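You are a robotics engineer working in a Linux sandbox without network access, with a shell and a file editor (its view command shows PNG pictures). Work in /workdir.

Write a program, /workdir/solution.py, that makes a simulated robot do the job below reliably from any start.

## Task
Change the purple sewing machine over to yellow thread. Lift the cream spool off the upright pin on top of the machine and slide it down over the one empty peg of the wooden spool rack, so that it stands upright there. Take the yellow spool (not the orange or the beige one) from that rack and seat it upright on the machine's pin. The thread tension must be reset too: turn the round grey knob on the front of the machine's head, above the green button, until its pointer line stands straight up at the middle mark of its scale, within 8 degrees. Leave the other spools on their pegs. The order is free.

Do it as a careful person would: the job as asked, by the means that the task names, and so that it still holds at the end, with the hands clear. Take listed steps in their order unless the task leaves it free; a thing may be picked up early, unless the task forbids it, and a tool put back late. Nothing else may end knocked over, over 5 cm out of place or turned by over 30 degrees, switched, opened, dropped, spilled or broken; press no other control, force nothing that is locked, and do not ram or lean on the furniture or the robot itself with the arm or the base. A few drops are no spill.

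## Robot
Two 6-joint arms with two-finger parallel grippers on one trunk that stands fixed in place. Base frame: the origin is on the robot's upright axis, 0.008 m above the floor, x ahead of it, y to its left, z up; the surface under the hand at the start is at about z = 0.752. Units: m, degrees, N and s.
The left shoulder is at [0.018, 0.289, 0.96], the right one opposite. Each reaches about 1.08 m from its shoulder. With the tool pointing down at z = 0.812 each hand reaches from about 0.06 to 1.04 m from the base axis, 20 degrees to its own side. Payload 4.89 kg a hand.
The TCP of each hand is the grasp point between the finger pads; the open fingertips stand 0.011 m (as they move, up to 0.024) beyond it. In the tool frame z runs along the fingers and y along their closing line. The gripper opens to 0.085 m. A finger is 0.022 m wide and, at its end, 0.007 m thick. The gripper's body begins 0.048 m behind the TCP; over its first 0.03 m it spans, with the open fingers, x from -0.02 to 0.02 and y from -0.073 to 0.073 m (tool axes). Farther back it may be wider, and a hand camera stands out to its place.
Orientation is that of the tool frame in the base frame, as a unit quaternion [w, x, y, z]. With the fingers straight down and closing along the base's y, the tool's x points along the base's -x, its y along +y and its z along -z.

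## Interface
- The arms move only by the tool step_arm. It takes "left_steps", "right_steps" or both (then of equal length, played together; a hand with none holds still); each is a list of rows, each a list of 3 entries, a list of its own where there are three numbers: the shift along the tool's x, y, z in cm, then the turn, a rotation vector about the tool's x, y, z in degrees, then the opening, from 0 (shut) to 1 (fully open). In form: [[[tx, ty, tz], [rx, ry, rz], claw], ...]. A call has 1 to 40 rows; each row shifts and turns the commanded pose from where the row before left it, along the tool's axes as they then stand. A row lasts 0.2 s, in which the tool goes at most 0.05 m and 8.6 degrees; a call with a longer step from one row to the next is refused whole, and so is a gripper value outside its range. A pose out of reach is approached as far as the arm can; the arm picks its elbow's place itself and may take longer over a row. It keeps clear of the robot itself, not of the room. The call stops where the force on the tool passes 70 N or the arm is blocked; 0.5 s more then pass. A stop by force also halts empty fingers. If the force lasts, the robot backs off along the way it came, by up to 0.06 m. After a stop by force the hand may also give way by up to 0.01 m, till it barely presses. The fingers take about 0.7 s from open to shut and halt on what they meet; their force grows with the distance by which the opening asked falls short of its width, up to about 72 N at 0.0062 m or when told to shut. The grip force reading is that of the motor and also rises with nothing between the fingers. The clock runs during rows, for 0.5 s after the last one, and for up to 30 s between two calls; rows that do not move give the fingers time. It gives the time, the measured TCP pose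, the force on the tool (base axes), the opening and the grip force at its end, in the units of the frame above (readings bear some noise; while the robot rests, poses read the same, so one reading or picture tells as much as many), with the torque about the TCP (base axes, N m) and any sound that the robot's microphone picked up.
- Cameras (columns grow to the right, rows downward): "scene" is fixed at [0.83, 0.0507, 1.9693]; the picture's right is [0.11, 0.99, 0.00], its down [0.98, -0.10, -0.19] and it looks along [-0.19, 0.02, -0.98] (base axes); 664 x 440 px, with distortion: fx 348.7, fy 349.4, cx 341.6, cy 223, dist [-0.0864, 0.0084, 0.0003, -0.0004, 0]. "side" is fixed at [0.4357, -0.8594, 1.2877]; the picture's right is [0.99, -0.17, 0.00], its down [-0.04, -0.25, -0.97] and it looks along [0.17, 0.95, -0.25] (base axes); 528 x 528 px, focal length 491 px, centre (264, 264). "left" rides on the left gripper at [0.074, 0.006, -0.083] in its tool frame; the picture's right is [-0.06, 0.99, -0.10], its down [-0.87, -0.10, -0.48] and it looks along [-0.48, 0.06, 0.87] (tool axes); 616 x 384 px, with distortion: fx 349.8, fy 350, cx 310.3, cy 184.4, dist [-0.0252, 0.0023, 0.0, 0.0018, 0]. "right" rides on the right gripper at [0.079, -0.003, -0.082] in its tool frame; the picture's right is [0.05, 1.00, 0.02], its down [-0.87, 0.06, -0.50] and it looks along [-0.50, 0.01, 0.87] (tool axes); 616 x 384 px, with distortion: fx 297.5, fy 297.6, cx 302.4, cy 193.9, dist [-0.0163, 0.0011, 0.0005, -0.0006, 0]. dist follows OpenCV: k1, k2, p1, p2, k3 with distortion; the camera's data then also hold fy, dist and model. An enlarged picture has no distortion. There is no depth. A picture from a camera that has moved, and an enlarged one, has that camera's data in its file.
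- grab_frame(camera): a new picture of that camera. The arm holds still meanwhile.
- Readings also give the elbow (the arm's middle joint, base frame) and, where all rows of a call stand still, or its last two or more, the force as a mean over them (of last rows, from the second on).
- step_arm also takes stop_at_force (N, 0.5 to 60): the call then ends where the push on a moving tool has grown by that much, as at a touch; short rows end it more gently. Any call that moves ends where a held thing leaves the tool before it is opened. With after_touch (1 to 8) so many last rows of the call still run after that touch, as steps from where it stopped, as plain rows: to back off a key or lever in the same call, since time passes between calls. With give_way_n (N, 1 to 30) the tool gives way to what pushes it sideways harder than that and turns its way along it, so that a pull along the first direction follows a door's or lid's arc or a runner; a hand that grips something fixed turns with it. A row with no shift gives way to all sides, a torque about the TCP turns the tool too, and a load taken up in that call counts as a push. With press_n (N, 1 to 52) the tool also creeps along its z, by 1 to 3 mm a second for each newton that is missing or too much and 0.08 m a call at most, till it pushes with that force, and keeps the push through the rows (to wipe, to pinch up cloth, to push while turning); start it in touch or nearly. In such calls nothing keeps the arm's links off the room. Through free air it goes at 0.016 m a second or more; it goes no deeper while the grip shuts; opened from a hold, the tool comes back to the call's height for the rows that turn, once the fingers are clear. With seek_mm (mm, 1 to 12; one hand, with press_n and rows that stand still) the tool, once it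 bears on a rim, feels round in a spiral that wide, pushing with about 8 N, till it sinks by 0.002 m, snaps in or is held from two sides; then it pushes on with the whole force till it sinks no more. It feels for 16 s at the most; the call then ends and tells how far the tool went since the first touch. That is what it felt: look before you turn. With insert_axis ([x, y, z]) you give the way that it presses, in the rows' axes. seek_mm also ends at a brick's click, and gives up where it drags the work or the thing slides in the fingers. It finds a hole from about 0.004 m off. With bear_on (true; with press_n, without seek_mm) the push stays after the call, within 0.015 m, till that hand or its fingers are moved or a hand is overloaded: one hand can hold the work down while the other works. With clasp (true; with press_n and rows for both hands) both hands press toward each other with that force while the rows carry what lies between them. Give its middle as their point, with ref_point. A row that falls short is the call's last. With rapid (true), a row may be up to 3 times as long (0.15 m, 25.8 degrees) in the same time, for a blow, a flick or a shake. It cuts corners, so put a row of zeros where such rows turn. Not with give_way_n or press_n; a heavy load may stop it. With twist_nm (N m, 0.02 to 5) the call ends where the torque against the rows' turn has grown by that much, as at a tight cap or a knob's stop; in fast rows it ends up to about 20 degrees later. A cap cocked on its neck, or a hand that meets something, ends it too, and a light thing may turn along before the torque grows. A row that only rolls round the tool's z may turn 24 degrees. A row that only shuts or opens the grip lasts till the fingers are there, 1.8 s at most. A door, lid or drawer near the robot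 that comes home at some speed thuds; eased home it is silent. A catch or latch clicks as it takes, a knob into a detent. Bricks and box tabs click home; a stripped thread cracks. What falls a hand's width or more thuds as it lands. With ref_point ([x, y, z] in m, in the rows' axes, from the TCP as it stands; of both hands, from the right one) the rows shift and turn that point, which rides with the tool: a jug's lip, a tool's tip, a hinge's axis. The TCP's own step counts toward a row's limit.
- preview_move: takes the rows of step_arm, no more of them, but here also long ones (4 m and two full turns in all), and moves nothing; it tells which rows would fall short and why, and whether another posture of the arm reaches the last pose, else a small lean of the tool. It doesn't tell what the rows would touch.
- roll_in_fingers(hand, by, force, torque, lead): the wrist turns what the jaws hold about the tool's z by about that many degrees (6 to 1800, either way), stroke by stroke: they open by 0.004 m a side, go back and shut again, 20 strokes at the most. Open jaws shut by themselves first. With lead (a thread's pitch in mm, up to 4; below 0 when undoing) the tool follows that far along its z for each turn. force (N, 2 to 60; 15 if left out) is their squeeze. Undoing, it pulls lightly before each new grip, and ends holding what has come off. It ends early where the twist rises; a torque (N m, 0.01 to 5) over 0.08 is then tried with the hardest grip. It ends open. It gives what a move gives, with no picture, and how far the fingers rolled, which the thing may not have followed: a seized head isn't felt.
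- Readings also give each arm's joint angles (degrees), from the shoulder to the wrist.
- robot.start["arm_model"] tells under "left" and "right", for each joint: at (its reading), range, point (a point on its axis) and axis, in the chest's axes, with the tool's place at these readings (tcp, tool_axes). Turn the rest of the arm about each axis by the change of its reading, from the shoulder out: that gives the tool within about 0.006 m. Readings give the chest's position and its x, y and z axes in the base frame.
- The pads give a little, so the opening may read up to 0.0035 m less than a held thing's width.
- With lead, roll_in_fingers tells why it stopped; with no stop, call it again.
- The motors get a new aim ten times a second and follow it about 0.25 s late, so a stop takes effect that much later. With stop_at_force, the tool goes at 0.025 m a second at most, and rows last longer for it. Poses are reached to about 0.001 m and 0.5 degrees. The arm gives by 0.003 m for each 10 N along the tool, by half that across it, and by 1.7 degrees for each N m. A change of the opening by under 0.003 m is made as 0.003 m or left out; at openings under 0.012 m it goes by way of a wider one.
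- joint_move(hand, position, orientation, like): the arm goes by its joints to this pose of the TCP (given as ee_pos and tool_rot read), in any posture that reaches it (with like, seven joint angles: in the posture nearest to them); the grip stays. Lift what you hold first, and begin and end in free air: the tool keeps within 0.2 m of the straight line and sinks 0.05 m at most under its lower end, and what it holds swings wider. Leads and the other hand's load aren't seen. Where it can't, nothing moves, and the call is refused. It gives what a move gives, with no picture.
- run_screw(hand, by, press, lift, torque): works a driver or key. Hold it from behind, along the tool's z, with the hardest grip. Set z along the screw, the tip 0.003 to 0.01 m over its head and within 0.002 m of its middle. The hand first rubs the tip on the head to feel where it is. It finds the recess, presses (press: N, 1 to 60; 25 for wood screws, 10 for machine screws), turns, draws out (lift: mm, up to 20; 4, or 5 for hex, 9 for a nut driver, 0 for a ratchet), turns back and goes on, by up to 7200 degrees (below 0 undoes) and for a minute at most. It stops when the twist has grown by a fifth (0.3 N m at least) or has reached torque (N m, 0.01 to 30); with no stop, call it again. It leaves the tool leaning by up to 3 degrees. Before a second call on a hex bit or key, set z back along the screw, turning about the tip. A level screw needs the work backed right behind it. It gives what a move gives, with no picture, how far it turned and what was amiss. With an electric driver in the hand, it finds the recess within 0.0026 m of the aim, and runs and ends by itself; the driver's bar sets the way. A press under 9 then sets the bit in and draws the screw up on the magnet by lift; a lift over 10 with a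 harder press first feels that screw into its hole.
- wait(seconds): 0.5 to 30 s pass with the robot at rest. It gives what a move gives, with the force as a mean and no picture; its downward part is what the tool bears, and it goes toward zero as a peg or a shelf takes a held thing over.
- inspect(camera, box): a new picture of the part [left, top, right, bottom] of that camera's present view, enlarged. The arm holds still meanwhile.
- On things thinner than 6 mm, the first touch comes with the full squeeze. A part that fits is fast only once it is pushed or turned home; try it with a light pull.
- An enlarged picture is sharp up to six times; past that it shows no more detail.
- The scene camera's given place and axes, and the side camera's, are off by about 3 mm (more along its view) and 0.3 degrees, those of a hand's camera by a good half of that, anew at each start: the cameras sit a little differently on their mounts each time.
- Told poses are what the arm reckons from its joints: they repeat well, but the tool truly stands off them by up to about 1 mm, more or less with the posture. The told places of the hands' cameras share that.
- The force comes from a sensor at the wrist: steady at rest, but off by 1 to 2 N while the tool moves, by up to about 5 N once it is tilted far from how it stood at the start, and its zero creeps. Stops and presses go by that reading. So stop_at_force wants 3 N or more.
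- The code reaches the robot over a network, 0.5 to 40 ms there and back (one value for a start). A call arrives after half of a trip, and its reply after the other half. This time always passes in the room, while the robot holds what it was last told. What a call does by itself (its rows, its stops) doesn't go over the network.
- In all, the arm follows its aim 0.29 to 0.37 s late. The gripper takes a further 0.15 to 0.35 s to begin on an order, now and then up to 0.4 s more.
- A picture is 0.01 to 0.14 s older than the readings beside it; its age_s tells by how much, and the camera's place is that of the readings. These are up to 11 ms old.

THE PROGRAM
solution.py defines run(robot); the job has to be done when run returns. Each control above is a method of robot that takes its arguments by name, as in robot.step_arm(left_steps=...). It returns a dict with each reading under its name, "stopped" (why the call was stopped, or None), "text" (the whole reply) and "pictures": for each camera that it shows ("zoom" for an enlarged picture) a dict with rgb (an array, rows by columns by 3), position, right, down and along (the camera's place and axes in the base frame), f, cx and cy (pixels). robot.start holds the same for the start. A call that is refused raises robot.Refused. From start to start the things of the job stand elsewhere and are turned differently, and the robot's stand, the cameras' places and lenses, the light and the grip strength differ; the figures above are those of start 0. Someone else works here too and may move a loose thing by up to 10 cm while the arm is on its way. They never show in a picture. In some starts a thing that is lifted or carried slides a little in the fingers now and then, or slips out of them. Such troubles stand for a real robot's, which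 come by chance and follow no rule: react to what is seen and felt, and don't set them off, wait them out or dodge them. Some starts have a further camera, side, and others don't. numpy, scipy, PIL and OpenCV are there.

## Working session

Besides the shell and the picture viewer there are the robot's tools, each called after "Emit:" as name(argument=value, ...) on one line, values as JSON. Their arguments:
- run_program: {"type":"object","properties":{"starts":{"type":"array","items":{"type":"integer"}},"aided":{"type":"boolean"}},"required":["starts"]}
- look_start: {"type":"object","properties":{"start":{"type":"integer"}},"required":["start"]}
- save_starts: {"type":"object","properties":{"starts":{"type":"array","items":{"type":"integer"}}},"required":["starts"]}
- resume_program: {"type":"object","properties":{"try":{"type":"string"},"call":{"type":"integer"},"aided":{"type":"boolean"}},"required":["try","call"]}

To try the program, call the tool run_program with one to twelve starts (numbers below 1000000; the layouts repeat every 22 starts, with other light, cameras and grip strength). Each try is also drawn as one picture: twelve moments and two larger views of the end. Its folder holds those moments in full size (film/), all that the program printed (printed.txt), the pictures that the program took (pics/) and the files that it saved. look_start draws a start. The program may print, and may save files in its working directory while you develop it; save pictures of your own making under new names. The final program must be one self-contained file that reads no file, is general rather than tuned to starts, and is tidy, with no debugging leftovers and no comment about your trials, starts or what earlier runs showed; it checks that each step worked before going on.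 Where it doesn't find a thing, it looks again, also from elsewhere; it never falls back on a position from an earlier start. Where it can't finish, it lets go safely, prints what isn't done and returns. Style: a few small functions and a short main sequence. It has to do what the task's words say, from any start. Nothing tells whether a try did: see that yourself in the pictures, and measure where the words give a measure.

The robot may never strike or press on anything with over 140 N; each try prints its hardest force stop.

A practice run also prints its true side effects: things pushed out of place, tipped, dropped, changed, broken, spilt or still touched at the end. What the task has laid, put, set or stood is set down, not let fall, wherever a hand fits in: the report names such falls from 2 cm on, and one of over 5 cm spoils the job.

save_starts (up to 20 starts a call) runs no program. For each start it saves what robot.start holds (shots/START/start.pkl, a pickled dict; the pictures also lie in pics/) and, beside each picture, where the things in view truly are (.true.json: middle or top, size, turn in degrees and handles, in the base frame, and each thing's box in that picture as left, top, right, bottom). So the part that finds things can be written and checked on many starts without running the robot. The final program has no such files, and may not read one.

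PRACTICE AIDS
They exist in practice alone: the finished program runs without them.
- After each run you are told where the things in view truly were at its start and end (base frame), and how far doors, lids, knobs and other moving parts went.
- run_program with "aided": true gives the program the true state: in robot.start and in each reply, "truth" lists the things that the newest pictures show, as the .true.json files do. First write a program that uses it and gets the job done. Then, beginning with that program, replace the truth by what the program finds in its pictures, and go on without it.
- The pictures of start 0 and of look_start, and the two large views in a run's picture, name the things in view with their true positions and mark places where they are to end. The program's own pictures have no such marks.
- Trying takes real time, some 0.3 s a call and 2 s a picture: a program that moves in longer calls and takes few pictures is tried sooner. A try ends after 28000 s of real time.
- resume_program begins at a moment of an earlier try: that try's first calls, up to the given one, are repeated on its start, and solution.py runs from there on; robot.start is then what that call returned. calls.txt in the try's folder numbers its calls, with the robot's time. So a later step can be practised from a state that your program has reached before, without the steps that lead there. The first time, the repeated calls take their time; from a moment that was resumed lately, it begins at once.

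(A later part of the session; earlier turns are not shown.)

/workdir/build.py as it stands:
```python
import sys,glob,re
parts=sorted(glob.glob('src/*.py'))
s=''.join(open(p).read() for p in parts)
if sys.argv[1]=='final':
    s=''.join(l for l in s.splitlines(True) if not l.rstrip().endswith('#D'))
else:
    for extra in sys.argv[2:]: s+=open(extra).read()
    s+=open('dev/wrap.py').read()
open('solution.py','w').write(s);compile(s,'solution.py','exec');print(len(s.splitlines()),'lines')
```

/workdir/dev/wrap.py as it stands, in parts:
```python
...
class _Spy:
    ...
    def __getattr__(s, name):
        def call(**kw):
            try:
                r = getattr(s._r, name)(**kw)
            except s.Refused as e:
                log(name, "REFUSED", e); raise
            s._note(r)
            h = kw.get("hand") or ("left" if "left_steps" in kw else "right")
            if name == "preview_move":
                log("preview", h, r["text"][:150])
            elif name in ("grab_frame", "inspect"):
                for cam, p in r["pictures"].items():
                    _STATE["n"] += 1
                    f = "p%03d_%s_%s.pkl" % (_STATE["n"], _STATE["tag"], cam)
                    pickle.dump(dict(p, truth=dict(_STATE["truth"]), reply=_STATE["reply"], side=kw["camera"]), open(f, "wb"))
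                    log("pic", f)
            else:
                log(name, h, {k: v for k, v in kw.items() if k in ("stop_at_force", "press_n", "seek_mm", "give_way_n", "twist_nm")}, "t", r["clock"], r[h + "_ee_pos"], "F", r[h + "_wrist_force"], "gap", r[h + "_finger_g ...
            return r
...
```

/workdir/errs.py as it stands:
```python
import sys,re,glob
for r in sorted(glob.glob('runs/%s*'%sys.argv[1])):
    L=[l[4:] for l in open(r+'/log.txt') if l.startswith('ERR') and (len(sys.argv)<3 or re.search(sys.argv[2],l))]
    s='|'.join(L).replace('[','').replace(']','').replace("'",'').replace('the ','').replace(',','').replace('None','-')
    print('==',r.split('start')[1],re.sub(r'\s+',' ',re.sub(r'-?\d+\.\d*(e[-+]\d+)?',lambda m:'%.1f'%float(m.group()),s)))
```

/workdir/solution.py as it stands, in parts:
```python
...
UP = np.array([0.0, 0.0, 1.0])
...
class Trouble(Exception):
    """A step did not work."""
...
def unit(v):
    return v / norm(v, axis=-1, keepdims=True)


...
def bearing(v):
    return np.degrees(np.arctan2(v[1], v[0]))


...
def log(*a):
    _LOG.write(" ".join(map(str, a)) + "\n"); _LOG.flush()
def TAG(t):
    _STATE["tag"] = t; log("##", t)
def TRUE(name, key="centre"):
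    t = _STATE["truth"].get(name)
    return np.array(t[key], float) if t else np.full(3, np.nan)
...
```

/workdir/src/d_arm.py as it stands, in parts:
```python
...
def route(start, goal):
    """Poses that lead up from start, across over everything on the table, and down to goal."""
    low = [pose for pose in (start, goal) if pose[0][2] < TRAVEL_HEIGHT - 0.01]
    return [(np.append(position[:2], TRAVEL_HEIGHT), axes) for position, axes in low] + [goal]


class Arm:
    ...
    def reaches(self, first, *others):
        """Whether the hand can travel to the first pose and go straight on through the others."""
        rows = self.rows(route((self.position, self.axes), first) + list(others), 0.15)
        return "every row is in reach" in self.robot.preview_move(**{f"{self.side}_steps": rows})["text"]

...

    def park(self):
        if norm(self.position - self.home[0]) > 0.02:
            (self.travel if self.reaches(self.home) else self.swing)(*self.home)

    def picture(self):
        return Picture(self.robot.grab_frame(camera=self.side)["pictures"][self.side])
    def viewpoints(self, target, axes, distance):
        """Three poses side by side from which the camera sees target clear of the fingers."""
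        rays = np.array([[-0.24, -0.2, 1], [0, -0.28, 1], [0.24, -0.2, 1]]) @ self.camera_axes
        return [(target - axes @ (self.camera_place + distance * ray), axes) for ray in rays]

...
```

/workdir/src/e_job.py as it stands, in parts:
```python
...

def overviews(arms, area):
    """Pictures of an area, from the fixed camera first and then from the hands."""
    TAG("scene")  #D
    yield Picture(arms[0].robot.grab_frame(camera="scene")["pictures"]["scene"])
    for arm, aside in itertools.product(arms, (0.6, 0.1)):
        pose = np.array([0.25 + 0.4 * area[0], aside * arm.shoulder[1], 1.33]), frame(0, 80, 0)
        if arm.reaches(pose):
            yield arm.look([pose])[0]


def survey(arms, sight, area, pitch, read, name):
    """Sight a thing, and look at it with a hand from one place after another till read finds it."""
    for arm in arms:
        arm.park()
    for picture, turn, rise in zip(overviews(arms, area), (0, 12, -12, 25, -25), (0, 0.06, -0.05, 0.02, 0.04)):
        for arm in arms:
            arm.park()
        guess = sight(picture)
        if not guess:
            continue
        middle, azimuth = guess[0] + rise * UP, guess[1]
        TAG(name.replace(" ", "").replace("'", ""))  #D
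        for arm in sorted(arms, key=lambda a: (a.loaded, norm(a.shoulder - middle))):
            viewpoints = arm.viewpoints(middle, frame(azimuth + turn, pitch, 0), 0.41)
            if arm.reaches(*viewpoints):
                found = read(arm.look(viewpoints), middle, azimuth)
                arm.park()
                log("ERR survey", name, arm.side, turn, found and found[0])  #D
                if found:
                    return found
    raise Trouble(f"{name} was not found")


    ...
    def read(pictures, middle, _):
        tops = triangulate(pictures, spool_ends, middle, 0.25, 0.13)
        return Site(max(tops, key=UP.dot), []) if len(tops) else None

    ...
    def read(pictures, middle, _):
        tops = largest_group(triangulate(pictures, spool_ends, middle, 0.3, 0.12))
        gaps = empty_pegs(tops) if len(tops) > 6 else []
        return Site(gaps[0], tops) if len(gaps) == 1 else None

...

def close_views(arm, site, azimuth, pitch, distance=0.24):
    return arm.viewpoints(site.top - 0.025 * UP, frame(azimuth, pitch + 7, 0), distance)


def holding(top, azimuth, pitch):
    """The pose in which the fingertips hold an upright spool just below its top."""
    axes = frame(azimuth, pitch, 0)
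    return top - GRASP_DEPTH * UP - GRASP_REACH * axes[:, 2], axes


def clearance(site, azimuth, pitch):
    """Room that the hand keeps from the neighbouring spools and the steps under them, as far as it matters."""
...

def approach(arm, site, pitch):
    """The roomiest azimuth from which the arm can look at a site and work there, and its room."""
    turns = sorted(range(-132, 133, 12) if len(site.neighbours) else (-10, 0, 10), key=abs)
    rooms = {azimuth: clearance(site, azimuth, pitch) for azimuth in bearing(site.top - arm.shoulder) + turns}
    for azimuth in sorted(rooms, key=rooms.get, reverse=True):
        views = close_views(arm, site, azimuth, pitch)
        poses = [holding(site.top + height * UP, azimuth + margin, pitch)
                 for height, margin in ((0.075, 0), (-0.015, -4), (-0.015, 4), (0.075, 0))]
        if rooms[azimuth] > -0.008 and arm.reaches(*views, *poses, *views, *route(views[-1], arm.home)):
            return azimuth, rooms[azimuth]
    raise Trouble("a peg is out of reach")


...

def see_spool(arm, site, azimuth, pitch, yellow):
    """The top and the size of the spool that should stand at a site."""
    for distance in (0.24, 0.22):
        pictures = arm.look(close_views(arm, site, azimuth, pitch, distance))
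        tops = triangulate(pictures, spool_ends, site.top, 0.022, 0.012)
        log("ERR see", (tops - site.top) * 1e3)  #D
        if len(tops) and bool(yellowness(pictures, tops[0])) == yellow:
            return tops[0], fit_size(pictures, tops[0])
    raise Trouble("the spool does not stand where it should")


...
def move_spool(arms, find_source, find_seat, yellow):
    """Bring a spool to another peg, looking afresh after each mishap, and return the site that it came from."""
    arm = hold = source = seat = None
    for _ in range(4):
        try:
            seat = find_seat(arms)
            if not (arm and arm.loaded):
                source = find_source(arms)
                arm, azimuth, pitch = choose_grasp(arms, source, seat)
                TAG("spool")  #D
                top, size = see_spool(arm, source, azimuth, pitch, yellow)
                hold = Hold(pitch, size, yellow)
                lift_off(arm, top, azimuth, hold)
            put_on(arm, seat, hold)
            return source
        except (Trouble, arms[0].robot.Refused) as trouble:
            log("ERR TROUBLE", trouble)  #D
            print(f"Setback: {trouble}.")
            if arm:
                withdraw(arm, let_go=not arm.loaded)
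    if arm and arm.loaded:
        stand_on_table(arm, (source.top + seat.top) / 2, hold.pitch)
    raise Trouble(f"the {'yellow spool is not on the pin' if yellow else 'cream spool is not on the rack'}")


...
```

```bash
cd /workdir && python build.py final && cp solution.py final_027.py && grep -c "log(\"\|TAG\|_STATE\|TRUE\|#D\|open(" solution.py; awk 'length>120' solution.py
```

```text
709 lines
0
```

Emit:
run_program(starts=[4412,4413,4414,4415,4416,4417,4418,4419,4420,4421,6609,6621])

```text
start 4412: the program ran to its end; ended at 251 s after 229 calls; force stops 0; side effects: none; picture: runs/027_start4412/film.png
truly, at the start (base frame, m): cream thread spool middle [0.838, -0.078, 1.029], turned -95.0 degrees; free rack peg top [0.367, 0.109, 0.767], turned -96.0 degrees; yellow thread spool middle [0.398, -0.244, 0.825], turned -70.0 degrees; spool pin top [0.838, -0.078, 1.001], turned -95.0 degrees; tension dial middle [0.801, 0.133, 0.943], turned to -38.0 degrees (shut -40.0, open 40.0)
truly, at the end (base frame, m): cream thread spool middle [0.368, 0.11, 0.795], turned -84.0 degrees; free rack peg top [0.367, 0.109, 0.767], turned -96.0 degrees; yellow thread spool middle [0.84, -0.078, 1.029], turned -143.0 degrees; spool pin top [0.838, -0.078, 1.001], turned -95.0 degrees; tension dial middle [0.801, 0.133, 0.943], turned to -0.2 degrees (shut -40.0, open 40.0); scrap bowl middle [0.502, -0.559, 0.782], turned -151.0 degrees; spent reel middle [0.493, -0.568, 0.778], turned -151.0 degrees; spent reel middle [0.513, -0.553, 0.778], turned -151.0 degrees; marker cap middle [0.622, 0.618, 0.76], turned -87.0 degrees
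truly, parts that move: tension dial turns from -40 (shut) to 40 (open) degrees: -38 at the start, -38 to -0.2 on the way, -0.2 at the end; speed control slides from -32 (shut) to 32 (open) mm: 0 at the start, 0 to 0 on the way, 0 at the end; needle button slides from 0 (shut) to 3 (open) mm: -0 at the start, -0 to -0 on the way, -0 at the end; winder spindle turns from 0 (shut) to 360 (open) degrees: 0 at the start, 0 to 0 on the way, 0 at the end; bobbin winder lever turns from 0 (shut) to 35 (open) degrees: 0 at the start, 0 to 0 on the way, 0 at the end; thread take-up slides from -2 (shut) to 36 (open) mm: -0 at the start, -0 to -0 on the way, -0 at the end; reset button slides from 0 (shut) to 3 (open) mm: -0 at the start, -0 to -0 on the way, -0 at the end; hand wheel turns from 0 (shut) to 360 (open) degrees: 0 at the start, 0 to 0 on the way, 0 at the end

start 4413: the program ran to its end; ended at 218 s after 182 calls; force stops 0; side effects: none; picture: runs/027_start4413/film.png
truly, at the start (base frame, m): cream thread spool middle [0.96, 0.032, 1.036], turned -89.0 degrees; free rack peg top [0.488, 0.157, 0.775], turned -92.0 degrees; yellow thread spool middle [0.544, -0.194, 0.832], turned 102.0 degrees; spool pin top [0.96, 0.032, 1.009], turned -89.0 degrees; tension dial middle [0.899, 0.238, 0.951], turned to -38.0 degrees (shut -40.0, open 40.0); teal thread spool middle [0.556, 0.154, 0.832], turned 167.0 degrees; blue thread spool middle [0.554, 0.096, 0.832], turned -156.0 degrees; white thread spool middle [0.486, 0.099, 0.802], turned -55.0 degrees
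truly, at the end (base frame, m): cream thread spool middle [0.489, 0.156, 0.802], turned -88.0 degrees; free rack peg top [0.488, 0.156, 0.775], turned -92.0 degrees; yellow thread spool middle [0.754, -0.085, 0.79], turned 108.0 degrees; spool pin top [0.96, 0.032, 1.009], turned -89.0 degrees; tension dial middle [0.899, 0.238, 0.951], turned to -1.2 degrees (shut -40.0, open 40.0); spent reel middle [0.705, -0.547, 0.787], turned -145.0 degrees; scrap bowl middle [0.713, -0.537, 0.788], turned -145.0 degrees; marker cap middle [0.666, 0.699, 0.767], turned -81.0 degrees
truly, parts that move: tension dial turns from -40 (shut) to 40 (open) degrees: -38 at the start, -38 to -1.2 on the way, -1.2 at the end; speed control slides from -32 (shut) to 32 (open) mm: 0 at the start, 0 to 0 on the way, 0 at the end; needle button slides from 0 (shut) to 3 (open) mm: -0 at the start, -0 to -0 on the way, -0 at the end; winder spindle turns from 0 (shut) to 360 (open) degrees: 0 at the start, 0 to 0 on the way, 0 at the end; bobbin winder lever turns from 0 (shut) to 35 (open) degrees: 0 at the start, 0 to 0 on the way, 0 at the end; thread take-up slides from -2 (shut) to 36 (open) mm: -0 at the start, -0 to -0 on the way, -0 at the end; hand wheel turns from 0 (shut) to 360 (open) degrees: 0 at the start, 0 to 0 on the way, 0 at the end; reset button slides from 0 (shut) to 3 (open) mm: -0 at the start, -0 to -0 on the way, -0 at the end
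Setback: a peg is out of reach.
Setback: a peg is out of reach.
Setback: a peg is out of reach.
Setback: a peg is out of reach.
Not done: changing the thread; the yellow spool is not on the pin.

start 4414: the program ran to its end; ended at 217 s after 184 calls; force stops 0; side effects: none; picture: runs/027_start4414/film.png
truly, at the start (base frame, m): cream thread spool middle [0.867, 0.043, 1.038], turned -84.0 degrees; free rack peg top [0.373, 0.012, 0.776], turned -80.0 degrees; yellow thread spool middle [0.498, -0.32, 0.834], turned 174.0 degrees; spool pin top [0.867, 0.043, 1.01], turned -84.0 degrees; tension dial middle [0.79, 0.244, 0.952], turned to -38.0 degrees (shut -40.0, open 40.0); red thread spool middle [0.479, -0.205, 0.834], turned -33.0 degrees; pink thread spool middle [0.469, -0.148, 0.834], turned -70.0 degrees; orange thread spool middle [0.489, -0.263, 0.834], turned 4.0 degrees
truly, at the end (base frame, m): cream thread spool middle [0.373, 0.011, 0.804], turned -70.0 degrees; free rack peg top [0.373, 0.012, 0.776], turned -80.0 degrees; yellow thread spool middle [0.867, 0.044, 1.038], turned -176.0 degrees; spool pin top [0.867, 0.043, 1.01], turned -84.0 degrees; tension dial middle [0.79, 0.244, 0.952], turned to -0.8 degrees (shut -40.0, open 40.0); spent reel middle [0.634, -0.53, 0.787], turned -124.0 degrees; marker cap middle [0.523, 0.686, 0.769], turned -76.0 degrees; scrap bowl middle [0.638, -0.518, 0.788], turned -124.0 degrees; spent reel middle [0.645, -0.507, 0.787], turned -124.0 degrees; fabric marker middle [0.576, 0.7, 0.769], turned -76.0 degrees
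truly, parts that move: tension dial turns from -40 (shut) to 40 (open) degrees: -38 at the start, -38 to -0.8 on the way, -0.8 at the end; speed control slides from -32 (shut) to 32 (open) mm: 0 at the start, 0 to 0 on the way, 0 at the end; needle button slides from 0 (shut) to 3 (open) mm: -0 at the start, -0 to -0 on the way, -0 at the end; thread take-up slides from -2 (shut) to 36 (open) mm: -0 at the start, -0 to -0 on the way, -0 at the end; winder spindle turns from 0 (shut) to 360 (open) degrees: 0 at the start, 0 to 0 on the way, 0 at the end; bobbin winder lever turns from 0 (shut) to 35 (open) degrees: 0 at the start, 0 to 0 on the way, 0 at the end; hand wheel turns from 0 (shut) to 360 (open) degrees: 0 at the start, 0 to 0 on the way, 0 at the end; reset button slides from 0 (shut) to 3 (open) mm: -0 at the start, -0 to -0 on the way, -0 at the end

start 4415: the program ran to its end; ended at 224 s after 218 calls; force stops 0; side effects: none; picture: runs/027_start4415/film.png
truly, at the start (base frame, m): cream thread spool middle [0.918, -0.002, 1.042], turned -91.0 degrees; free rack peg top [0.365, 0.194, 0.78], turned -91.0 degrees; yellow thread spool middle [0.429, -0.155, 0.838], turned -72.0 degrees; spool pin top [0.918, -0.002, 1.014], turned -91.0 degrees; tension dial middle [0.865, 0.206, 0.956], turned to -38.0 degrees (shut -40.0, open 40.0)
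truly, at the end (base frame, m): cream thread spool middle [0.364, 0.194, 0.808], turned -63.0 degrees; free rack peg top [0.365, 0.194, 0.78], turned -91.0 degrees; yellow thread spool middle [0.918, -0.001, 1.042], turned -60.0 degrees; spool pin top [0.918, -0.002, 1.014], turned -91.0 degrees; tension dial middle [0.865, 0.206, 0.956], turned to -1.1 degrees (shut -40.0, open 40.0); spent reel middle [0.615, -0.454, 0.79], turned -43.0 degrees; scrap bowl middle [0.602, -0.448, 0.792], turned -43.0 degrees; spent reel middle [0.591, -0.438, 0.79], turned -43.0 degrees; marker cap middle [0.651, 0.677, 0.773], turned -83.0 degrees
truly, parts that move: tension dial turns from -40 (shut) to 40 (open) degrees: -38 at the start, -38 to -1.1 on the way, -1.1 at the end; speed control slides from -32 (shut) to 32 (open) mm: 0 at the start, 0 to 0 on the way, 0 at the end; needle button slides from 0 (shut) to 3 (open) mm: -0 at the start, -0 to -0 on the way, -0 at the end; winder spindle turns from 0 (shut) to 360 (open) degrees: 0 at the start, 0 to 0 on the way, 0 at the end; bobbin winder lever turns from 0 (shut) to 35 (open) degrees: 0 at the start, 0 to 0 on the way, 0 at the end; thread take-up slides from -2 (shut) to 36 (open) mm: -0 at the start, -0 to -0 on the way, -0 at the end; hand wheel turns from 0 (shut) to 360 (open) degrees: 0 at the start, 0 to 0 on the way, 0 at the end; reset button slides from 0 (shut) to 3 (open) mm: -0 at the start, -0 to -0 on the way, -0 at the end

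start 4416: the program ran to its end; ended at 209 s after 213 calls; force stops 0; side effects: none; picture: runs/027_start4416/film.png
truly, at the start (base frame, m): cream thread spool middle [0.852, 0.044, 1.024], turned -89.0 degrees; free rack peg top [0.374, 0.034, 0.762], turned -91.0 degrees; yellow thread spool middle [0.435, -0.315, 0.82], turned 150.0 degrees; spool pin top [0.852, 0.044, 0.996], turned -89.0 degrees; tension dial middle [0.793, 0.25, 0.938], turned to -38.0 degrees (shut -40.0, open 40.0); orange thread spool middle [0.436, -0.257, 0.82], turned -7.0 degrees; red thread spool middle [0.437, -0.199, 0.82], turned -44.0 degrees; bobbin winder lever middle [0.834, -0.15, 1.006], turned to 0.0 degrees (shut 0.0, open 35.0); pink thread spool middle [0.439, -0.141, 0.82], turned -81.0 degrees; winder spindle middle [0.837, -0.116, 0.997], turned to 0.0 degrees (shut 0.0, open 360.0)
truly, at the end (base frame, m): cream thread spool middle [0.375, 0.034, 0.79], turned -84.0 degrees; free rack peg top [0.374, 0.034, 0.762], turned -91.0 degrees; yellow thread spool middle [0.851, 0.044, 1.024], turned 116.0 degrees; spool pin top [0.852, 0.044, 0.996], turned -89.0 degrees; tension dial middle [0.793, 0.25, 0.938], turned to 0.2 degrees (shut -40.0, open 40.0); spent reel middle [0.638, -0.476, 0.773], turned -64.0 degrees; scrap bowl middle [0.628, -0.466, 0.776], turned -64.0 degrees; marker cap middle [0.565, 0.714, 0.755], turned -81.0 degrees; spent reel middle [0.622, -0.453, 0.773], turned -64.0 degrees
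truly, parts that move: tension dial turns from -40 (shut) to 40 (open) degrees: -38 at the start, -38 to 0.2 on the way, 0.2 at the end; bobbin winder lever turns from 0 (shut) to 35 (open) degrees: 0 at the start, 0 to 0 on the way, 0 at the end; winder spindle turns from 0 (shut) to 360 (open) degrees: 0 at the start, 0 to 0 on the way, 0 at the end; speed control slides from -32 (shut) to 32 (open) mm: 0 at the start, 0 to 0 on the way, 0 at the end; needle button slides from 0 (shut) to 3 (open) mm: -0 at the start, -0 to -0 on the way, -0 at the end; thread take-up slides from -2 (shut) to 36 (open) mm: -0 at the start, -0 to -0 on the way, -0 at the end; start-stop button slides from 0 (shut) to 3 (open) mm: -0 at the start, -0 to -0 on the way, -0 at the end; reset button slides from 0 (shut) to 3 (open) mm: -0 at the start, -0 to -0 on the way, -0 at the end

start 4417: the program ran to its end; ended at 216 s after 197 calls; force stops 0; side effects: none; picture: runs/027_start4417/film.png
truly, at the start (base frame, m): cream thread spool middle [0.971, -0.132, 1.04], turned -91.0 degrees; free rack peg top [0.521, 0.008, 0.779], turned -104.0 degrees; yellow thread spool middle [0.504, -0.346, 0.836], turned -10.0 degrees; spool pin top [0.971, -0.132, 1.013], turned -91.0 degrees; tension dial middle [0.917, 0.076, 0.955], turned to -38.0 degrees (shut -40.0, open 40.0)
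truly, at the end (base frame, m): cream thread spool middle [0.521, 0.009, 0.806], turned -122.0 degrees; free rack peg top [0.521, 0.008, 0.779], turned -104.0 degrees; yellow thread spool middle [0.969, -0.132, 1.04], turned 1.0 degrees; spool pin top [0.971, -0.132, 1.013], turned -91.0 degrees; tension dial middle [0.917, 0.076, 0.955], turned to 0.5 degrees (shut -40.0, open 40.0); marker cap middle [0.702, 0.546, 0.771], turned -83.0 degrees
truly, parts that move: tension dial turns from -40 (shut) to 40 (open) degrees: -38 at the start, -38 to 0.5 on the way, 0.5 at the end; speed control slides from -32 (shut) to 32 (open) mm: 0 at the start, 0 to 0 on the way, 0 at the end; needle button slides from 0 (shut) to 3 (open) mm: -0 at the start, -0 to -0 on the way, -0 at the end; winder spindle turns from 0 (shut) to 360 (open) degrees: 0 at the start, 0 to 0 on the way, 0 at the end; bobbin winder lever turns from 0 (shut) to 35 (open) degrees: 0 at the start, 0 to 0 on the way, 0 at the end; start-stop button slides from 0 (shut) to 3 (open) mm: -0 at the start, -0 to -0 on the way, -0 at the end; thread take-up slides from -2 (shut) to 36 (open) mm: -0 at the start, -0 to -0 on the way, -0 at the end; reset button slides from 0 (shut) to 3 (open) mm: -0 at the start, -0 to -0 on the way, -0 at the end

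start 4418: the program ran to its end; ended at 216 s after 187 calls; force stops 0; side effects: none; picture: runs/027_start4418/film.png
truly, at the start (base frame, m): cream thread spool middle [0.984, -0.033, 1.024], turned -87.0 degrees; free rack peg top [0.514, -0.022, 0.763], turned -96.0 degrees; yellow thread spool middle [0.546, -0.375, 0.82], turned 79.0 degrees; spool pin top [0.984, -0.033, 0.997], turned -87.0 degrees; tension dial middle [0.918, 0.172, 0.939], turned to -38.0 degrees (shut -40.0, open 40.0)
truly, at the end (base frame, m): cream thread spool middle [0.515, -0.021, 0.79], turned -112.0 degrees; free rack peg top [0.514, -0.022, 0.763], turned -96.0 degrees; yellow thread spool middle [0.984, -0.032, 1.024], turned 104.0 degrees; spool pin top [0.984, -0.033, 0.997], turned -87.0 degrees; tension dial middle [0.918, 0.172, 0.939], turned to -0.9 degrees (shut -40.0, open 40.0)
truly, parts that move: tension dial turns from -40 (shut) to 40 (open) degrees: -38 at the start, -38 to -0.9 on the way, -0.9 at the end; speed control slides from -32 (shut) to 32 (open) mm: 0 at the start, 0 to 0 on the way, 0 at the end; needle button slides from 0 (shut) to 3 (open) mm: -0 at the start, -0 to -0 on the way, -0 at the end; winder spindle turns from 0 (shut) to 360 (open) degrees: 0 at the start, 0 to 0 on the way, 0 at the end; thread take-up slides from -2 (shut) to 36 (open) mm: -0 at the start, -0 to -0 on the way, -0 at the end; bobbin winder lever turns from 0 (shut) to 35 (open) degrees: 0 at the start, 0 to 0 on the way, 0 at the end; start-stop button slides from 0 (shut) to 3 (open) mm: -0 at the start, -0 to -0 on the way, -0 at the end; reset button slides from 0 (shut) to 3 (open) mm: -0 at the start, -0 to -0 on the way,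 -0 at the end

start 4419: the program ran to its end; ended at 222 s after 184 calls; force stops 0; side effects: none; picture: runs/027_start4419/film.png
truly, at the start (base frame, m): cream thread spool middle [0.966, -0.001, 1.029], turned -89.0 degrees; free rack peg top [0.433, 0.009, 0.768], turned -78.0 degrees; yellow thread spool middle [0.572, -0.317, 0.825], turned 29.0 degrees; spool pin top [0.966, -0.001, 1.002], turned -89.0 degrees; tension dial middle [0.904, 0.205, 0.944], turned to -38.0 degrees (shut -40.0, open 40.0); teal thread spool middle [0.5, 0.023, 0.825], turned -179.0 degrees; blue thread spool middle [0.512, -0.034, 0.825], turned -142.0 degrees; purple thread spool middle [0.524, -0.09, 0.825], turned -105.0 degrees
truly, at the end (base frame, m): cream thread spool middle [0.433, 0.008, 0.795], turned -66.0 degrees; yellow thread spool middle [0.966, -0.001, 1.029], turned 48.0 degrees; spool pin top [0.966, -0.001, 1.002], turned -89.0 degrees; tension dial middle [0.904, 0.205, 0.944], turned to -0.3 degrees (shut -40.0, open 40.0)
truly, parts that move: tension dial turns from -40 (shut) to 40 (open) degrees: -38 at the start, -38 to -0.3 on the way, -0.3 at the end; speed control slides from -32 (shut) to 32 (open) mm: 0 at the start, 0 to 0 on the way, 0 at the end; needle button slides from 0 (shut) to 3 (open) mm: -0 at the start, -0 to -0 on the way, -0 at the end; winder spindle turns from 0 (shut) to 360 (open) degrees: 0 at the start, 0 to 0 on the way, 0 at the end; thread take-up slides from -2 (shut) to 36 (open) mm: -0 at the start, -0 to -0 on the way, -0 at the end; bobbin winder lever turns from 0 (shut) to 35 (open) degrees: 0 at the start, 0 to 0 on the way, 0 at the end; start-stop button slides from 0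 (shut) to 3 (open) mm: -0 at the start, -0 to -0 on the way, -0 at the end; reset button slides from 0 (shut) to 3 (open) mm: -0 at the start, -0 to -0 on the way, -0 at the end

start 4420: the program ran to its end; ended at 218 s after 213 calls; force stops 0; side effects: none; picture: runs/027_start4420/film.png
truly, at the start (base frame, m): cream thread spool middle [0.988, -0.044, 1.034], turned -91.0 degrees; free rack peg top [0.451, 0.153, 0.772], turned -94.0 degrees; yellow thread spool middle [0.494, -0.199, 0.83], turned -65.0 degrees; spool pin top [0.988, -0.044, 1.006], turned -91.0 degrees; tension dial middle [0.936, 0.164, 0.948], turned to -38.0 degrees (shut -40.0, open 40.0); orange thread spool middle [0.498, -0.141, 0.83], turned -10.0 degrees
truly, at the end (base frame, m): cream thread spool middle [0.451, 0.153, 0.8], turned -115.0 degrees; free rack peg top [0.451, 0.153, 0.772], turned -94.0 degrees; yellow thread spool middle [0.988, -0.045, 1.034], turned -58.0 degrees; spool pin top [0.988, -0.044, 1.006], turned -91.0 degrees; tension dial middle [0.936, 0.164, 0.948], turned to -0.6 degrees (shut -40.0, open 40.0); spent reel middle [0.687, -0.608, 0.783], turned -133.0 degrees; scrap bowl middle [0.694, -0.595, 0.788], turned -133.0 degrees; spent reel middle [0.704, -0.585, 0.783], turned -133.0 degrees
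truly, parts that move: tension dial turns from -40 (shut) to 40 (open) degrees: -38 at the start, -38 to -0.6 on the way, -0.6 at the end; speed control slides from -32 (shut) to 32 (open) mm: 0 at the start, 0 to 0 on the way, 0 at the end; needle button slides from 0 (shut) to 3 (open) mm: -0 at the start, -0 to -0 on the way, -0 at the end; winder spindle turns from 0 (shut) to 360 (open) degrees: 0 at the start, 0 to 0 on the way, 0 at the end; bobbin winder lever turns from 0 (shut) to 35 (open) degrees: 0 at the start, 0 to 0 on the way, 0 at the end; thread take-up slides from -2 (shut) to 36 (open) mm: -0 at the start, -0 to -0 on the way, -0 at the end; reset button slides from 0 (shut) to 3 (open) mm: -0 at the start, -0 to -0 on the way, -0 at the end; hand wheel turns from 0 (shut) to 360 (open) degrees: 0 at the start, 0 to 0 on the way, 0 at the end

start 4421: the program ran to its end; ended at 218 s after 221 calls; force stops 0; side effects: none; picture: runs/027_start4421/film.png
truly, at the start (base frame, m): cream thread spool middle [0.896, 0.128, 1.039], turned -85.0 degrees; free rack peg top [0.336, 0.266, 0.778], turned -78.0 degrees; yellow thread spool middle [0.473, -0.061, 0.835], turned -163.0 degrees; spool pin top [0.896, 0.128, 1.012], turned -85.0 degrees; tension dial middle [0.819, 0.329, 0.954], turned to -38.0 degrees (shut -40.0, open 40.0); orange thread spool middle [0.461, -0.004, 0.835], turned 6.0 degrees; red thread spool middle [0.45, 0.053, 0.835], turned -31.0 degrees; green thread spool middle [0.407, -0.074, 0.805], turned 144.0 degrees
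truly, at the end (base frame, m): cream thread spool middle [0.338, 0.266, 0.805], turned 154.0 degrees; free rack peg top [0.338, 0.267, 0.778], turned -79.0 degrees; yellow thread spool middle [0.895, 0.128, 1.039], turned -119.0 degrees; spool pin top [0.896, 0.128, 1.012], turned -85.0 degrees; tension dial middle [0.819, 0.329, 0.954], turned to -1.5 degrees (shut -40.0, open 40.0); marker cap middle [0.552, 0.771, 0.77], turned -77.0 degrees
truly, parts that move: tension dial turns from -40 (shut) to 40 (open) degrees: -38 at the start, -38 to -1.5 on the way, -1.5 at the end; speed control slides from -32 (shut) to 32 (open) mm: 0 at the start, 0 to 0 on the way, 0 at the end; needle button slides from 0 (shut) to 3 (open) mm: -0 at the start, -0 to -0 on the way, -0 at the end; winder spindle turns from 0 (shut) to 360 (open) degrees: 0 at the start, 0 to 0 on the way, 0 at the end; bobbin winder lever turns from 0 (shut) to 35 (open) degrees: 0 at the start, 0 to 0 on the way, 0 at the end; thread take-up slides from -2 (shut) to 36 (open) mm: -0 at the start, -0 to -0 on the way, -0 at the end; reset button slides from 0 (shut) to 3 (open) mm: -0 at the start, -0 to -0 on the way, -0 at the end; hand wheel turns from 0 (shut) to 360 (open) degrees: 0 at the start, 0 to 0 on the way, 0 at the end

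start 6609: the program ran to its end; ended at 211 s after 250 calls; force stops 0; side effects: none; picture: runs/027_start6609/film.png
truly, at the start (base frame, m): cream thread spool middle [0.88, 0.126, 1.042], turned -83.0 degrees; free rack peg top [0.326, 0.389, 0.78], turned -73.0 degrees; yellow thread spool middle [0.495, 0.077, 0.838], turned 128.0 degrees; spool pin top [0.88, 0.126, 1.014], turned -83.0 degrees; tension dial middle [0.798, 0.325, 0.956], turned to -38.0 degrees (shut -40.0, open 40.0); orange thread spool middle [0.478, 0.133, 0.838], turned 11.0 degrees; green thread spool middle [0.43, 0.057, 0.808], turned 149.0 degrees; brown thread spool middle [0.413, 0.112, 0.808], turned 112.0 degrees; red thread spool middle [0.46, 0.188, 0.838], turned -26.0 degrees; beige thread spool middle [0.395, 0.167, 0.808], turned 75.0 degrees
truly, at the end (base frame, m): cream thread spool middle [0.326, 0.388, 0.808], turned 11.0 degrees; free rack peg top [0.326, 0.388, 0.78], turned -73.0 degrees; yellow thread spool middle [0.88, 0.126, 1.042], turned 94.0 degrees; spool pin top [0.88, 0.126, 1.014], turned -83.0 degrees; tension dial middle [0.798, 0.325, 0.956], turned to -1.2 degrees (shut -40.0, open 40.0); teal thread spool middle [0.39, 0.409, 0.838], turned -174.0 degrees; blue thread spool middle [0.408, 0.354, 0.838], turned -137.0 degrees; marker cap middle [0.521, 0.761, 0.773], turned -75.0 degrees; fabric marker middle [0.574, 0.776, 0.773], turned -75.0 degrees
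truly, parts that move: tension dial turns from -40 (shut) to 40 (open) degrees: -38 at the start, -38 to -1.2 on the way, -1.2 at the end; speed control slides from -32 (shut) to 32 (open) mm: 0 at the start, 0 to 0 on the way, 0 at the end; needle button slides from 0 (shut) to 3 (open) mm: -0 at the start, -0 to -0 on the way, -0 at the end; winder spindle turns from 0 (shut) to 360 (open) degrees: 0 at the start, 0 to 0 on the way, 0 at the end; bobbin winder lever turns from 0 (shut) to 35 (open) degrees: 0 at the start, 0 to 0 on the way, 0 at the end; thread take-up slides from -2 (shut) to 36 (open) mm: -0 at the start, -0 to -0 on the way, -0 at the end; reset button slides from 0 (shut) to 3 (open) mm: -0 at the start, -0 to -0 on the way, -0 at the end; hand wheel turns from 0 (shut) to 360 (open) degrees: 0 at the start, 0 to 0 on the way, 0 at the end

start 6621: the program ran to its end; ended at 223 s after 223 calls; force stops 0; side effects: none; picture: runs/027_start6621/film.png
truly, at the start (base frame, m): cream thread spool middle [0.896, 0.128, 1.039], turned -85.0 degrees; free rack peg top [0.336, 0.266, 0.778], turned -78.0 degrees; yellow thread spool middle [0.473, -0.061, 0.835], turned -163.0 degrees; spool pin top [0.896, 0.128, 1.012], turned -85.0 degrees; tension dial middle [0.819, 0.329, 0.954], turned to -38.0 degrees (shut -40.0, open 40.0); orange thread spool middle [0.461, -0.004, 0.835], turned 6.0 degrees; red thread spool middle [0.45, 0.053, 0.835], turned -31.0 degrees; brown thread spool middle [0.395, -0.018, 0.805], turned 107.0 degrees; green thread spool middle [0.407, -0.074, 0.805], turned 144.0 degrees; pink thread spool middle [0.438, 0.11, 0.835], turned -68.0 degrees; beige thread spool middle [0.383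, 0.039, 0.805], turned 70.0 degrees; black thread spool middle [0.371, 0.096, 0.805], turned 33.0 degrees; purple thread spool middle [0.426, 0.167, 0.835], turned -105.0 degrees
truly, at the end (base frame, m): cream thread spool middle [0.337, 0.265, 0.805], turned 157.0 degrees; free rack peg top [0.337, 0.266, 0.778], turned -78.0 degrees; yellow thread spool middle [0.896, 0.129, 1.039], turned -123.0 degrees; spool pin top [0.896, 0.128, 1.012], turned -85.0 degrees; tension dial middle [0.819, 0.329, 0.954], turned to -0.7 degrees (shut -40.0, open 40.0)
truly, parts that move: tension dial turns from -40 (shut) to 40 (open) degrees: -38 at the start, -38.1 to -0.7 on the way, -0.7 at the end; speed control slides from -32 (shut) to 32 (open) mm: 0 at the start, 0 to 0 on the way, 0 at the end; needle button slides from 0 (shut) to 3 (open) mm: -0 at the start, -0 to -0 on the way, -0 at the end; winder spindle turns from 0 (shut) to 360 (open) degrees: 0 at the start, 0 to 0 on the way, 0 at the end; bobbin winder lever turns from 0 (shut) to 35 (open) degrees: 0 at the start, 0 to 0 on the way, 0 at the end; thread take-up slides from -2 (shut) to 36 (open) mm: -0 at the start, -0 to -0 on the way, -0 at the end; hand wheel turns from 0 (shut) to 360 (open) degrees: 0 at the start, 0 to 0 on the way, 0 at the end; reset button slides from 0 (shut) to 3 (open) mm: -0 at the start, -0 to -0 on the way, -0 at the end
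```

```bash
cd /workdir && sed -i 's/r\["text"\]\[:150\]/len(kw[h + "_steps"]), r["text"][:400]/' dev/wrap.py && python build.py dev
```

```text
787 lines
```

Emit:
run_program(starts=[4413])

```text
start 4413: the program ran to its end; ended at 217 s after 181 calls; force stops 0; side effects: none; picture: runs/028_start4413/film.png
truly, at the start (base frame, m): cream thread spool middle [0.96, 0.032, 1.036], turned -89.0 degrees; free rack peg top [0.488, 0.157, 0.775], turned -92.0 degrees; yellow thread spool middle [0.544, -0.194, 0.832], turned 102.0 degrees; spool pin top [0.96, 0.032, 1.009], turned -89.0 degrees; tension dial middle [0.899, 0.238, 0.951], turned to -38.0 degrees (shut -40.0, open 40.0); teal thread spool middle [0.556, 0.154, 0.832], turned 167.0 degrees; blue thread spool middle [0.554, 0.096, 0.832], turned -156.0 degrees; white thread spool middle [0.486, 0.099, 0.802], turned -55.0 degrees
truly, at the end (base frame, m): cream thread spool middle [0.488, 0.156, 0.802], turned -85.0 degrees; free rack peg top [0.488, 0.157, 0.775], turned -92.0 degrees; yellow thread spool middle [0.96, 0.032, 1.036], turned 97.0 degrees; spool pin top [0.96, 0.032, 1.009], turned -89.0 degrees; tension dial middle [0.899, 0.238, 0.951], turned to -1.6 degrees (shut -40.0, open 40.0); spent reel middle [0.705, -0.547, 0.787], turned -145.0 degrees; scrap bowl middle [0.713, -0.537, 0.788], turned -145.0 degrees; marker cap middle [0.666, 0.699, 0.767], turned -81.0 degrees; spent reel middle [0.724, -0.529, 0.787], turned -145.0 degrees
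truly, parts that move: tension dial turns from -40 (shut) to 40 (open) degrees: -38 at the start, -38.1 to -1.6 on the way, -1.6 at the end; speed control slides from -32 (shut) to 32 (open) mm: 0 at the start, 0 to 0 on the way, 0 at the end; needle button slides from 0 (shut) to 3 (open) mm: -0 at the start, -0 to -0 on the way, -0 at the end; winder spindle turns from 0 (shut) to 360 (open) degrees: 0 at the start, 0 to 0 on the way, 0 at the end; bobbin winder lever turns from 0 (shut) to 35 (open) degrees: 0 at the start, 0 to 0 on the way, 0 at the end; thread take-up slides from -2 (shut) to 36 (open) mm: -0 at the start, -0 to -0 on the way, -0 at the end; hand wheel turns from 0 (shut) to 360 (open) degrees: 0 at the start, 0 to 0 on the way, 0 at the end; reset button slides from 0 (shut) to 3 (open) mm: -0 at the start, -0 to -0 on the way, -0 at the end
```

```bash
cd /workdir && python errs.py 028 '^ERR (opt|TRO|peg)'; L=runs/028*/log.txt; n=$(grep -n "ERR survey the yellow" $L | head -1 | cut -d: -f1); tail -n +$n $L | grep -v "^pic" | cut -c1-230 | head -50
```

```text
== 4413 options (l -16 50 2) (l -16 43 2) (r 19 43 2) (l -16 36 2) (r 19 36 2) |peg l -16 50 -1.2 2.0 q 4.8 9 |options (l -7 50 2) (r 10 43 2) (l -7 43 2) (r 10 36 2) (l -7 36 2) |peg l -16 50 -2.5 1.5 q 7.1 0 
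ERR survey the yellow spool right 0 [ 0.5447 -0.1961  0.8561]
preview right 18 every row is in reach
preview right 20 right hand would fall short: row 7, 14 (row 7: joint 3 at its end (1 is at the shoulder); short by 0.031 m and 0.0 degrees; another posture of the arm reaches the last pose)
preview right 20 right hand would fall short: row 6, 7, 9, 12, 13, 14 (row 6: joint 3 at its end (1 is at the shoulder); short by 0.026 m and 0.0 degrees; another posture of the arm reaches the last pose)
preview right 19 right hand would fall short: row 6, 13 (row 6: joint 3 at its end (1 is at the shoulder); short by 0.008 m and 0.0 degrees; another posture of the arm reaches the last pose)
preview left 23 every row is in reach
preview left 19 every row is in reach
preview right 18 every row is in reach
preview right 20 right hand would fall short: row 6, 7, 8, 9, 10, 12, 13, 14, 15 (row 6: joint 3 at its end (1 is at the shoulder); short by 0.074 m and 2.0 degrees; another posture of the arm reaches the last pose)
preview right 20 right hand would fall short: row 6, 7, 8, 9, 10, 12, 13, 14, 15 (row 6: joint 3 at its end (1 is at the shoulder); short by 0.094 m and 1.0 degrees; another posture of the arm reaches the last pose)
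preview right 20 right hand would fall short: row 6, 7, 8, 9, 10, 12, 13, 14, 15, 16 (row 6: joint 3 at its end (1 is at the shoulder); short by 0.059 m and 3.0 degrees; another posture of the arm reaches the last pose)
preview left 23 every row is in reach
preview left 19 left hand would fall short: row 5, 6, 7, 8, 11, 12, 13, 14, 15 (row 5: joint 3 at its end (1 is at the shoulder); short by 0.037 m and 1.0 degrees; another posture of the arm reaches the last pose)
preview left 19 left hand would fall short: row 5, 6, 7, 8, 12, 13, 14 (row 5: joint 3 at its end (1 is at the shoulder); short by 0.046 m and 2.0 degrees; another posture of the arm reaches the last pose)
preview left 20 left hand would fall short: row 5, 6, 7, 8, 11, 12, 13, 14, 15 (row 5: joint 3 at its end (1 is at the shoulder); short by 0.034 m and 0.0 degrees; another posture of the arm reaches the last pose)
preview right 18 every row is in reach
preview right 19 every row is in reach
preview left 23 every row is in reach
preview left 19 every row is in reach
preview right 18 every row is in reach
preview right 19 every row is in reach
preview left 23 every row is in reach
preview left 19 every row is in reach
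ERR options [('l', -7, 50, 2), ('r', 10, 43, 2), ('l', -7, 43, 2), ('r', 10, 36, 2), ('l', -7, 36, 2)]
## spool
step_arm left {} t 107.1 [0.4876, -0.1471, 1.0785] F [0.1, 0.4, 1.0] gap 0.0853 q [49.3, 20.3, 0.0, 87.5, 133.6, 111.3, 36.7] None | ["left joints allow a turn about the tool's z of: [210.0, -130.0]"]
step_arm left {} t 108.7 [0.4898, -0.1464, 0.9871] F [-0.1, -0.3, 1.0] gap 0.0853 q [49.1, 25.5, 0.0, 94.9, 146.3, 111.5, 37.1] None | ["left joints allow a turn about the tool's z of: [210.0, -130.0]"]
step_arm left {} t 110.1 [0.495, -0.2064, 0.9988] F [0.3, 0.4, 0.9] gap 0.0853 q [52.1, 31.2, 0.0, 83.6, 139.9, 112.5, 39.5] None | ["left joints allow a turn about the tool's z of: [210.0, -130.0]"]
step_arm left {} t 111.6 [0.4765, -0.2608, 0.9806] F [-0.2, -0.2, 0.9] gap 0.0853 q [56.0, 37.3, 0.0, 75.7, 136.1, 114.1, 43.4] None | ["left joints allow a turn about the tool's z of: [210.0, -130.0]"]
ERR see [[-1.0595  2.7619  4.1185]]
step_arm left {} t 113.4 [0.5379, -0.1927, 0.9022] F [0.1, 0.0, 1.2] gap 0.048 q [49.9, 40.2, 0.0, 89.4, 161.4, 115.6, 35.2] None | ["left joints allow a turn about the tool's z of: [210.0, -140.0]"]
step_arm left {'stop_at_force': 4} t 117.0 [0.537, -0.1926, 0.8525] F [-0.1, 0.5, 1.3] gap 0.048 q [49.9, 44.7, 0.0, 90.3, 166.8, 115.7, 35.2] None | ["left joints allow a turn about the tool's z of: [210.0, -140.0]"]
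step_arm left {} t 120.1 [0.537, -0.1926, 0.8528] F [-0.2, 0.2, 1.6] gap 0.0301 q [49.9, 44.6, 0.0, 90.3, 166.8, 115.7, 35.2] None | ["left joints allow a turn about the tool's z of: [210.0, -140.0]"]
step_arm left {} t 123.5 [0.5371, -0.1923, 0.9204] F [0.4, -0.5, 0.0] gap 0.0301 q [49.9, 38.6, 0.0, 89.0, 159.4, 115.6, 35.2] None | ["left joints allow a turn about the tool's z of: [210.0, -140.0]"]
preview left 20 every row is in reach
## peg
step_arm left {} t 125.5 [0.5374, -0.1923, 1.0801] F [0.0, -0.3, 0.5] gap 0.0295 q [49.9, 28.5, 0.0, 79.5, 139.8, 115.6, 35.2] None | ["left joints allow a turn about the tool's z of: [210.0, -140.0]"]
step_arm left {} t 129.3 [0.9149, 0.0883, 1.1914] F [0.2, 0.1, 0.4] gap 0.0295 q [12.3, 46.5, 0.0, 30.7, 110.1, 88.0, -2.6] None | ["left joints allow a turn about the tool's z of: [170.0, -170.0]"]
step_arm left {} t 130.8 [0.9125, 0.0281, 1.2051] F [-0.1, 0.4, 0.6] gap 0.0295 q [16.7, 57.6, 0.0, 7.3, 97.8, 90.9, 0.8] None | ["left joints allow a turn about the tool's z of: [170.0, -170.0]"]
step_arm left {} t 132.2 [0.8873, -0.0238, 1.1863] F [0.3, 0.2, 0.7] gap 0.0295 q [20.8, 54.0, 0.0, 17.4, 104.4, 93.0, 4.8] None | ["left joints allow a turn about the tool's z of: [180.0, -170.0]"]
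ERR peg l -16 50 [-2.459   1.4671] q 7.100808024406433 0
ERR Tpeg [nan nan nan]
step_arm left {} t 134.2 [0.9567, 0.0323, 1.1247] F [0.4, 0.7, 0.1] gap 0.0295 q [15.5, 54.4, 0.0, 29.9, 124.2, 90.0, -0.2] None | ["left joints allow a turn about the tool's z of: [170.0, -170.0]"]
## held
ERR hand [ 1.2724  0.3404 -1.473 ] tilt -2.0925379977126815 q 6.623368894014136 s 100.0
ERR Tspool [nan nan nan] None
step_arm left {} t 136.8 [0.9534, 0.0331, 1.1155] F [-0.1, 0.3, 1.3] gap 0.0295 q [15.5, 53.4, 0.0, 33.2, 126.5, 90.0, -0.2] None | ["left joints allow a turn about the tool's z of: [170.0, -170.0]"]
ERR above [ 0.4791 -0.651 ]
step_arm left {'stop_at_force': 4} t 141.4 [0.9538, 0.033, 1.0787] F [1.2, 0.9, 0.2] gap 0.0295 q [15.5, 53.3, 0.0, 38.7, 131.9, 90.0, -0.2] stopped in row 21 (left hand): the force on the tool changed by as much as was asked; the
ERR left 22.200000000000056 [ 0.88   -0.5653]
```

```bash
cd /workdir && python - <<'E'
def sub(f,a,b,n=1):
    s=open(f).read(); assert s.count(a)==n,(f,a,s.count(a)); open(f,'w').write(s.replace(a,b))
J='src/e_job.py'
s=open(J).read()
i,j=s.index('def approach'),s.index('def see_spool')
s=s[:i]+'''def can_work(arm, top, azimuth, pitch, spare):
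    """Whether the arm can look at a spool's place, work there and come home, with that much reach to spare."""
    outward = spare * unit(top - arm.shoulder)
    near, far = (close_views(arm, top + shift, azimuth, pitch) for shift in (-outward, outward))
    high = holding(top + 0.075 * UP + outward, azimuth, pitch)
    low = [holding(top - (0.015 + spare) * UP, azimuth + side * (4 + 100 * spare), pitch) for side in (-1, 1)]
    return arm.reaches(*near, high, *low, high, *far, *route(far[-1], arm.home))


def approach(arm, site, pitch):
    """The best azimuth from which the arm can work at a site, and the margin of room and reach that it leaves."""
    turns = sorted(range(-132, 133, 12) if len(site.neighbours) else (-10, 0, 10), key=abs)
    rooms = {azimuth: clearance(site, azimuth, pitch) for azimuth in bearing(site.top - arm.shoulder) + turns}
    for spare, azimuth in itertools.product((0.01, 0), sorted(rooms, key=rooms.get, reverse=True)):
        if rooms[azimuth] > spare - 0.008 and can_work(arm, site.top, azimuth, pitch, spare):
            return azimuth, min(rooms[azimuth], 0.002) + spare
    raise Trouble("a peg is out of reach")


def choose_grasp(arms, source, seat):
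    """An arm, an azimuth and a pitch with which to take a spool from source so that it can be put on seat."""
    nearest = sorted(arms, key=lambda arm: sum(norm(site.top - arm.shoulder) for site in (source, seat)))
    margins = {}
    for pitch, arm in itertools.product((50, 58, 43, 36), nearest):
        with contextlib.suppress(Trouble):
            azimuth, margin = approach(arm, source, pitch)
            margins[arm, azimuth, pitch] = min(margin, approach(arm, seat, pitch)[1])
    log("ERR options", [(o[0].side[0], round(o[1]), o[2], round(r * 1e3)) for o, r in margins.items()])  #D
    if not margins:
        raise Trouble("neither arm reaches both pegs")
    return max(margins, key=margins.get)


'''+s[j:]
open(J,'w').write(s)
sub(J,'''def close_views(arm, site, azimuth, pitch, distance=0.24):
    return arm.viewpoints(site.top - 0.025''','''def close_views(arm, top, azimuth, pitch, distance=0.24):
    return arm.viewpoints(top - 0.025''')
sub(J,'close_views(arm, site, azimuth','close_views(arm, site.top, azimuth',2)
sub(J,'''def overviews(arms, area):
    """Pictures of an area, from the fixed camera first and then from the hands."""
''','''def park(arms):
    """Bring both hands out of the way."""
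    for arm in arms:
        if norm(arm.position - arm.home[0]) > 0.02:
            (arm.travel if arm.reaches(arm.home) else arm.swing)(*arm.home)


def overviews(arms, area):
    """Pictures of an area, from the fixed camera first and then from the hands."""
    park(arms)
''')
sub(J,'''    for arm in arms:
        arm.park()
    for picture, turn''','''    for picture, turn''')
sub(J,'''        for arm in arms:
            arm.park()
        guess''','''        park(arms)
        guess''')
sub(J,'                arm.park()\n','                park(arms)\n')
sub(J,'            seat = find_seat(arms)\n','            park(arms)\n            seat = find_seat(arms)\n')
sub('src/d_arm.py','''    def park(self):
        if norm(self.position - self.home[0]) > 0.02:
            (self.travel if self.reaches(self.home) else self.swing)(*self.home)

''','')
E
python build.py dev; grep -n "park" solution.py
```

```text
795 lines
419:def park(arms):
428:    park(arms)
440:        park(arms)
450:                park(arms)
668:            park(arms)
```

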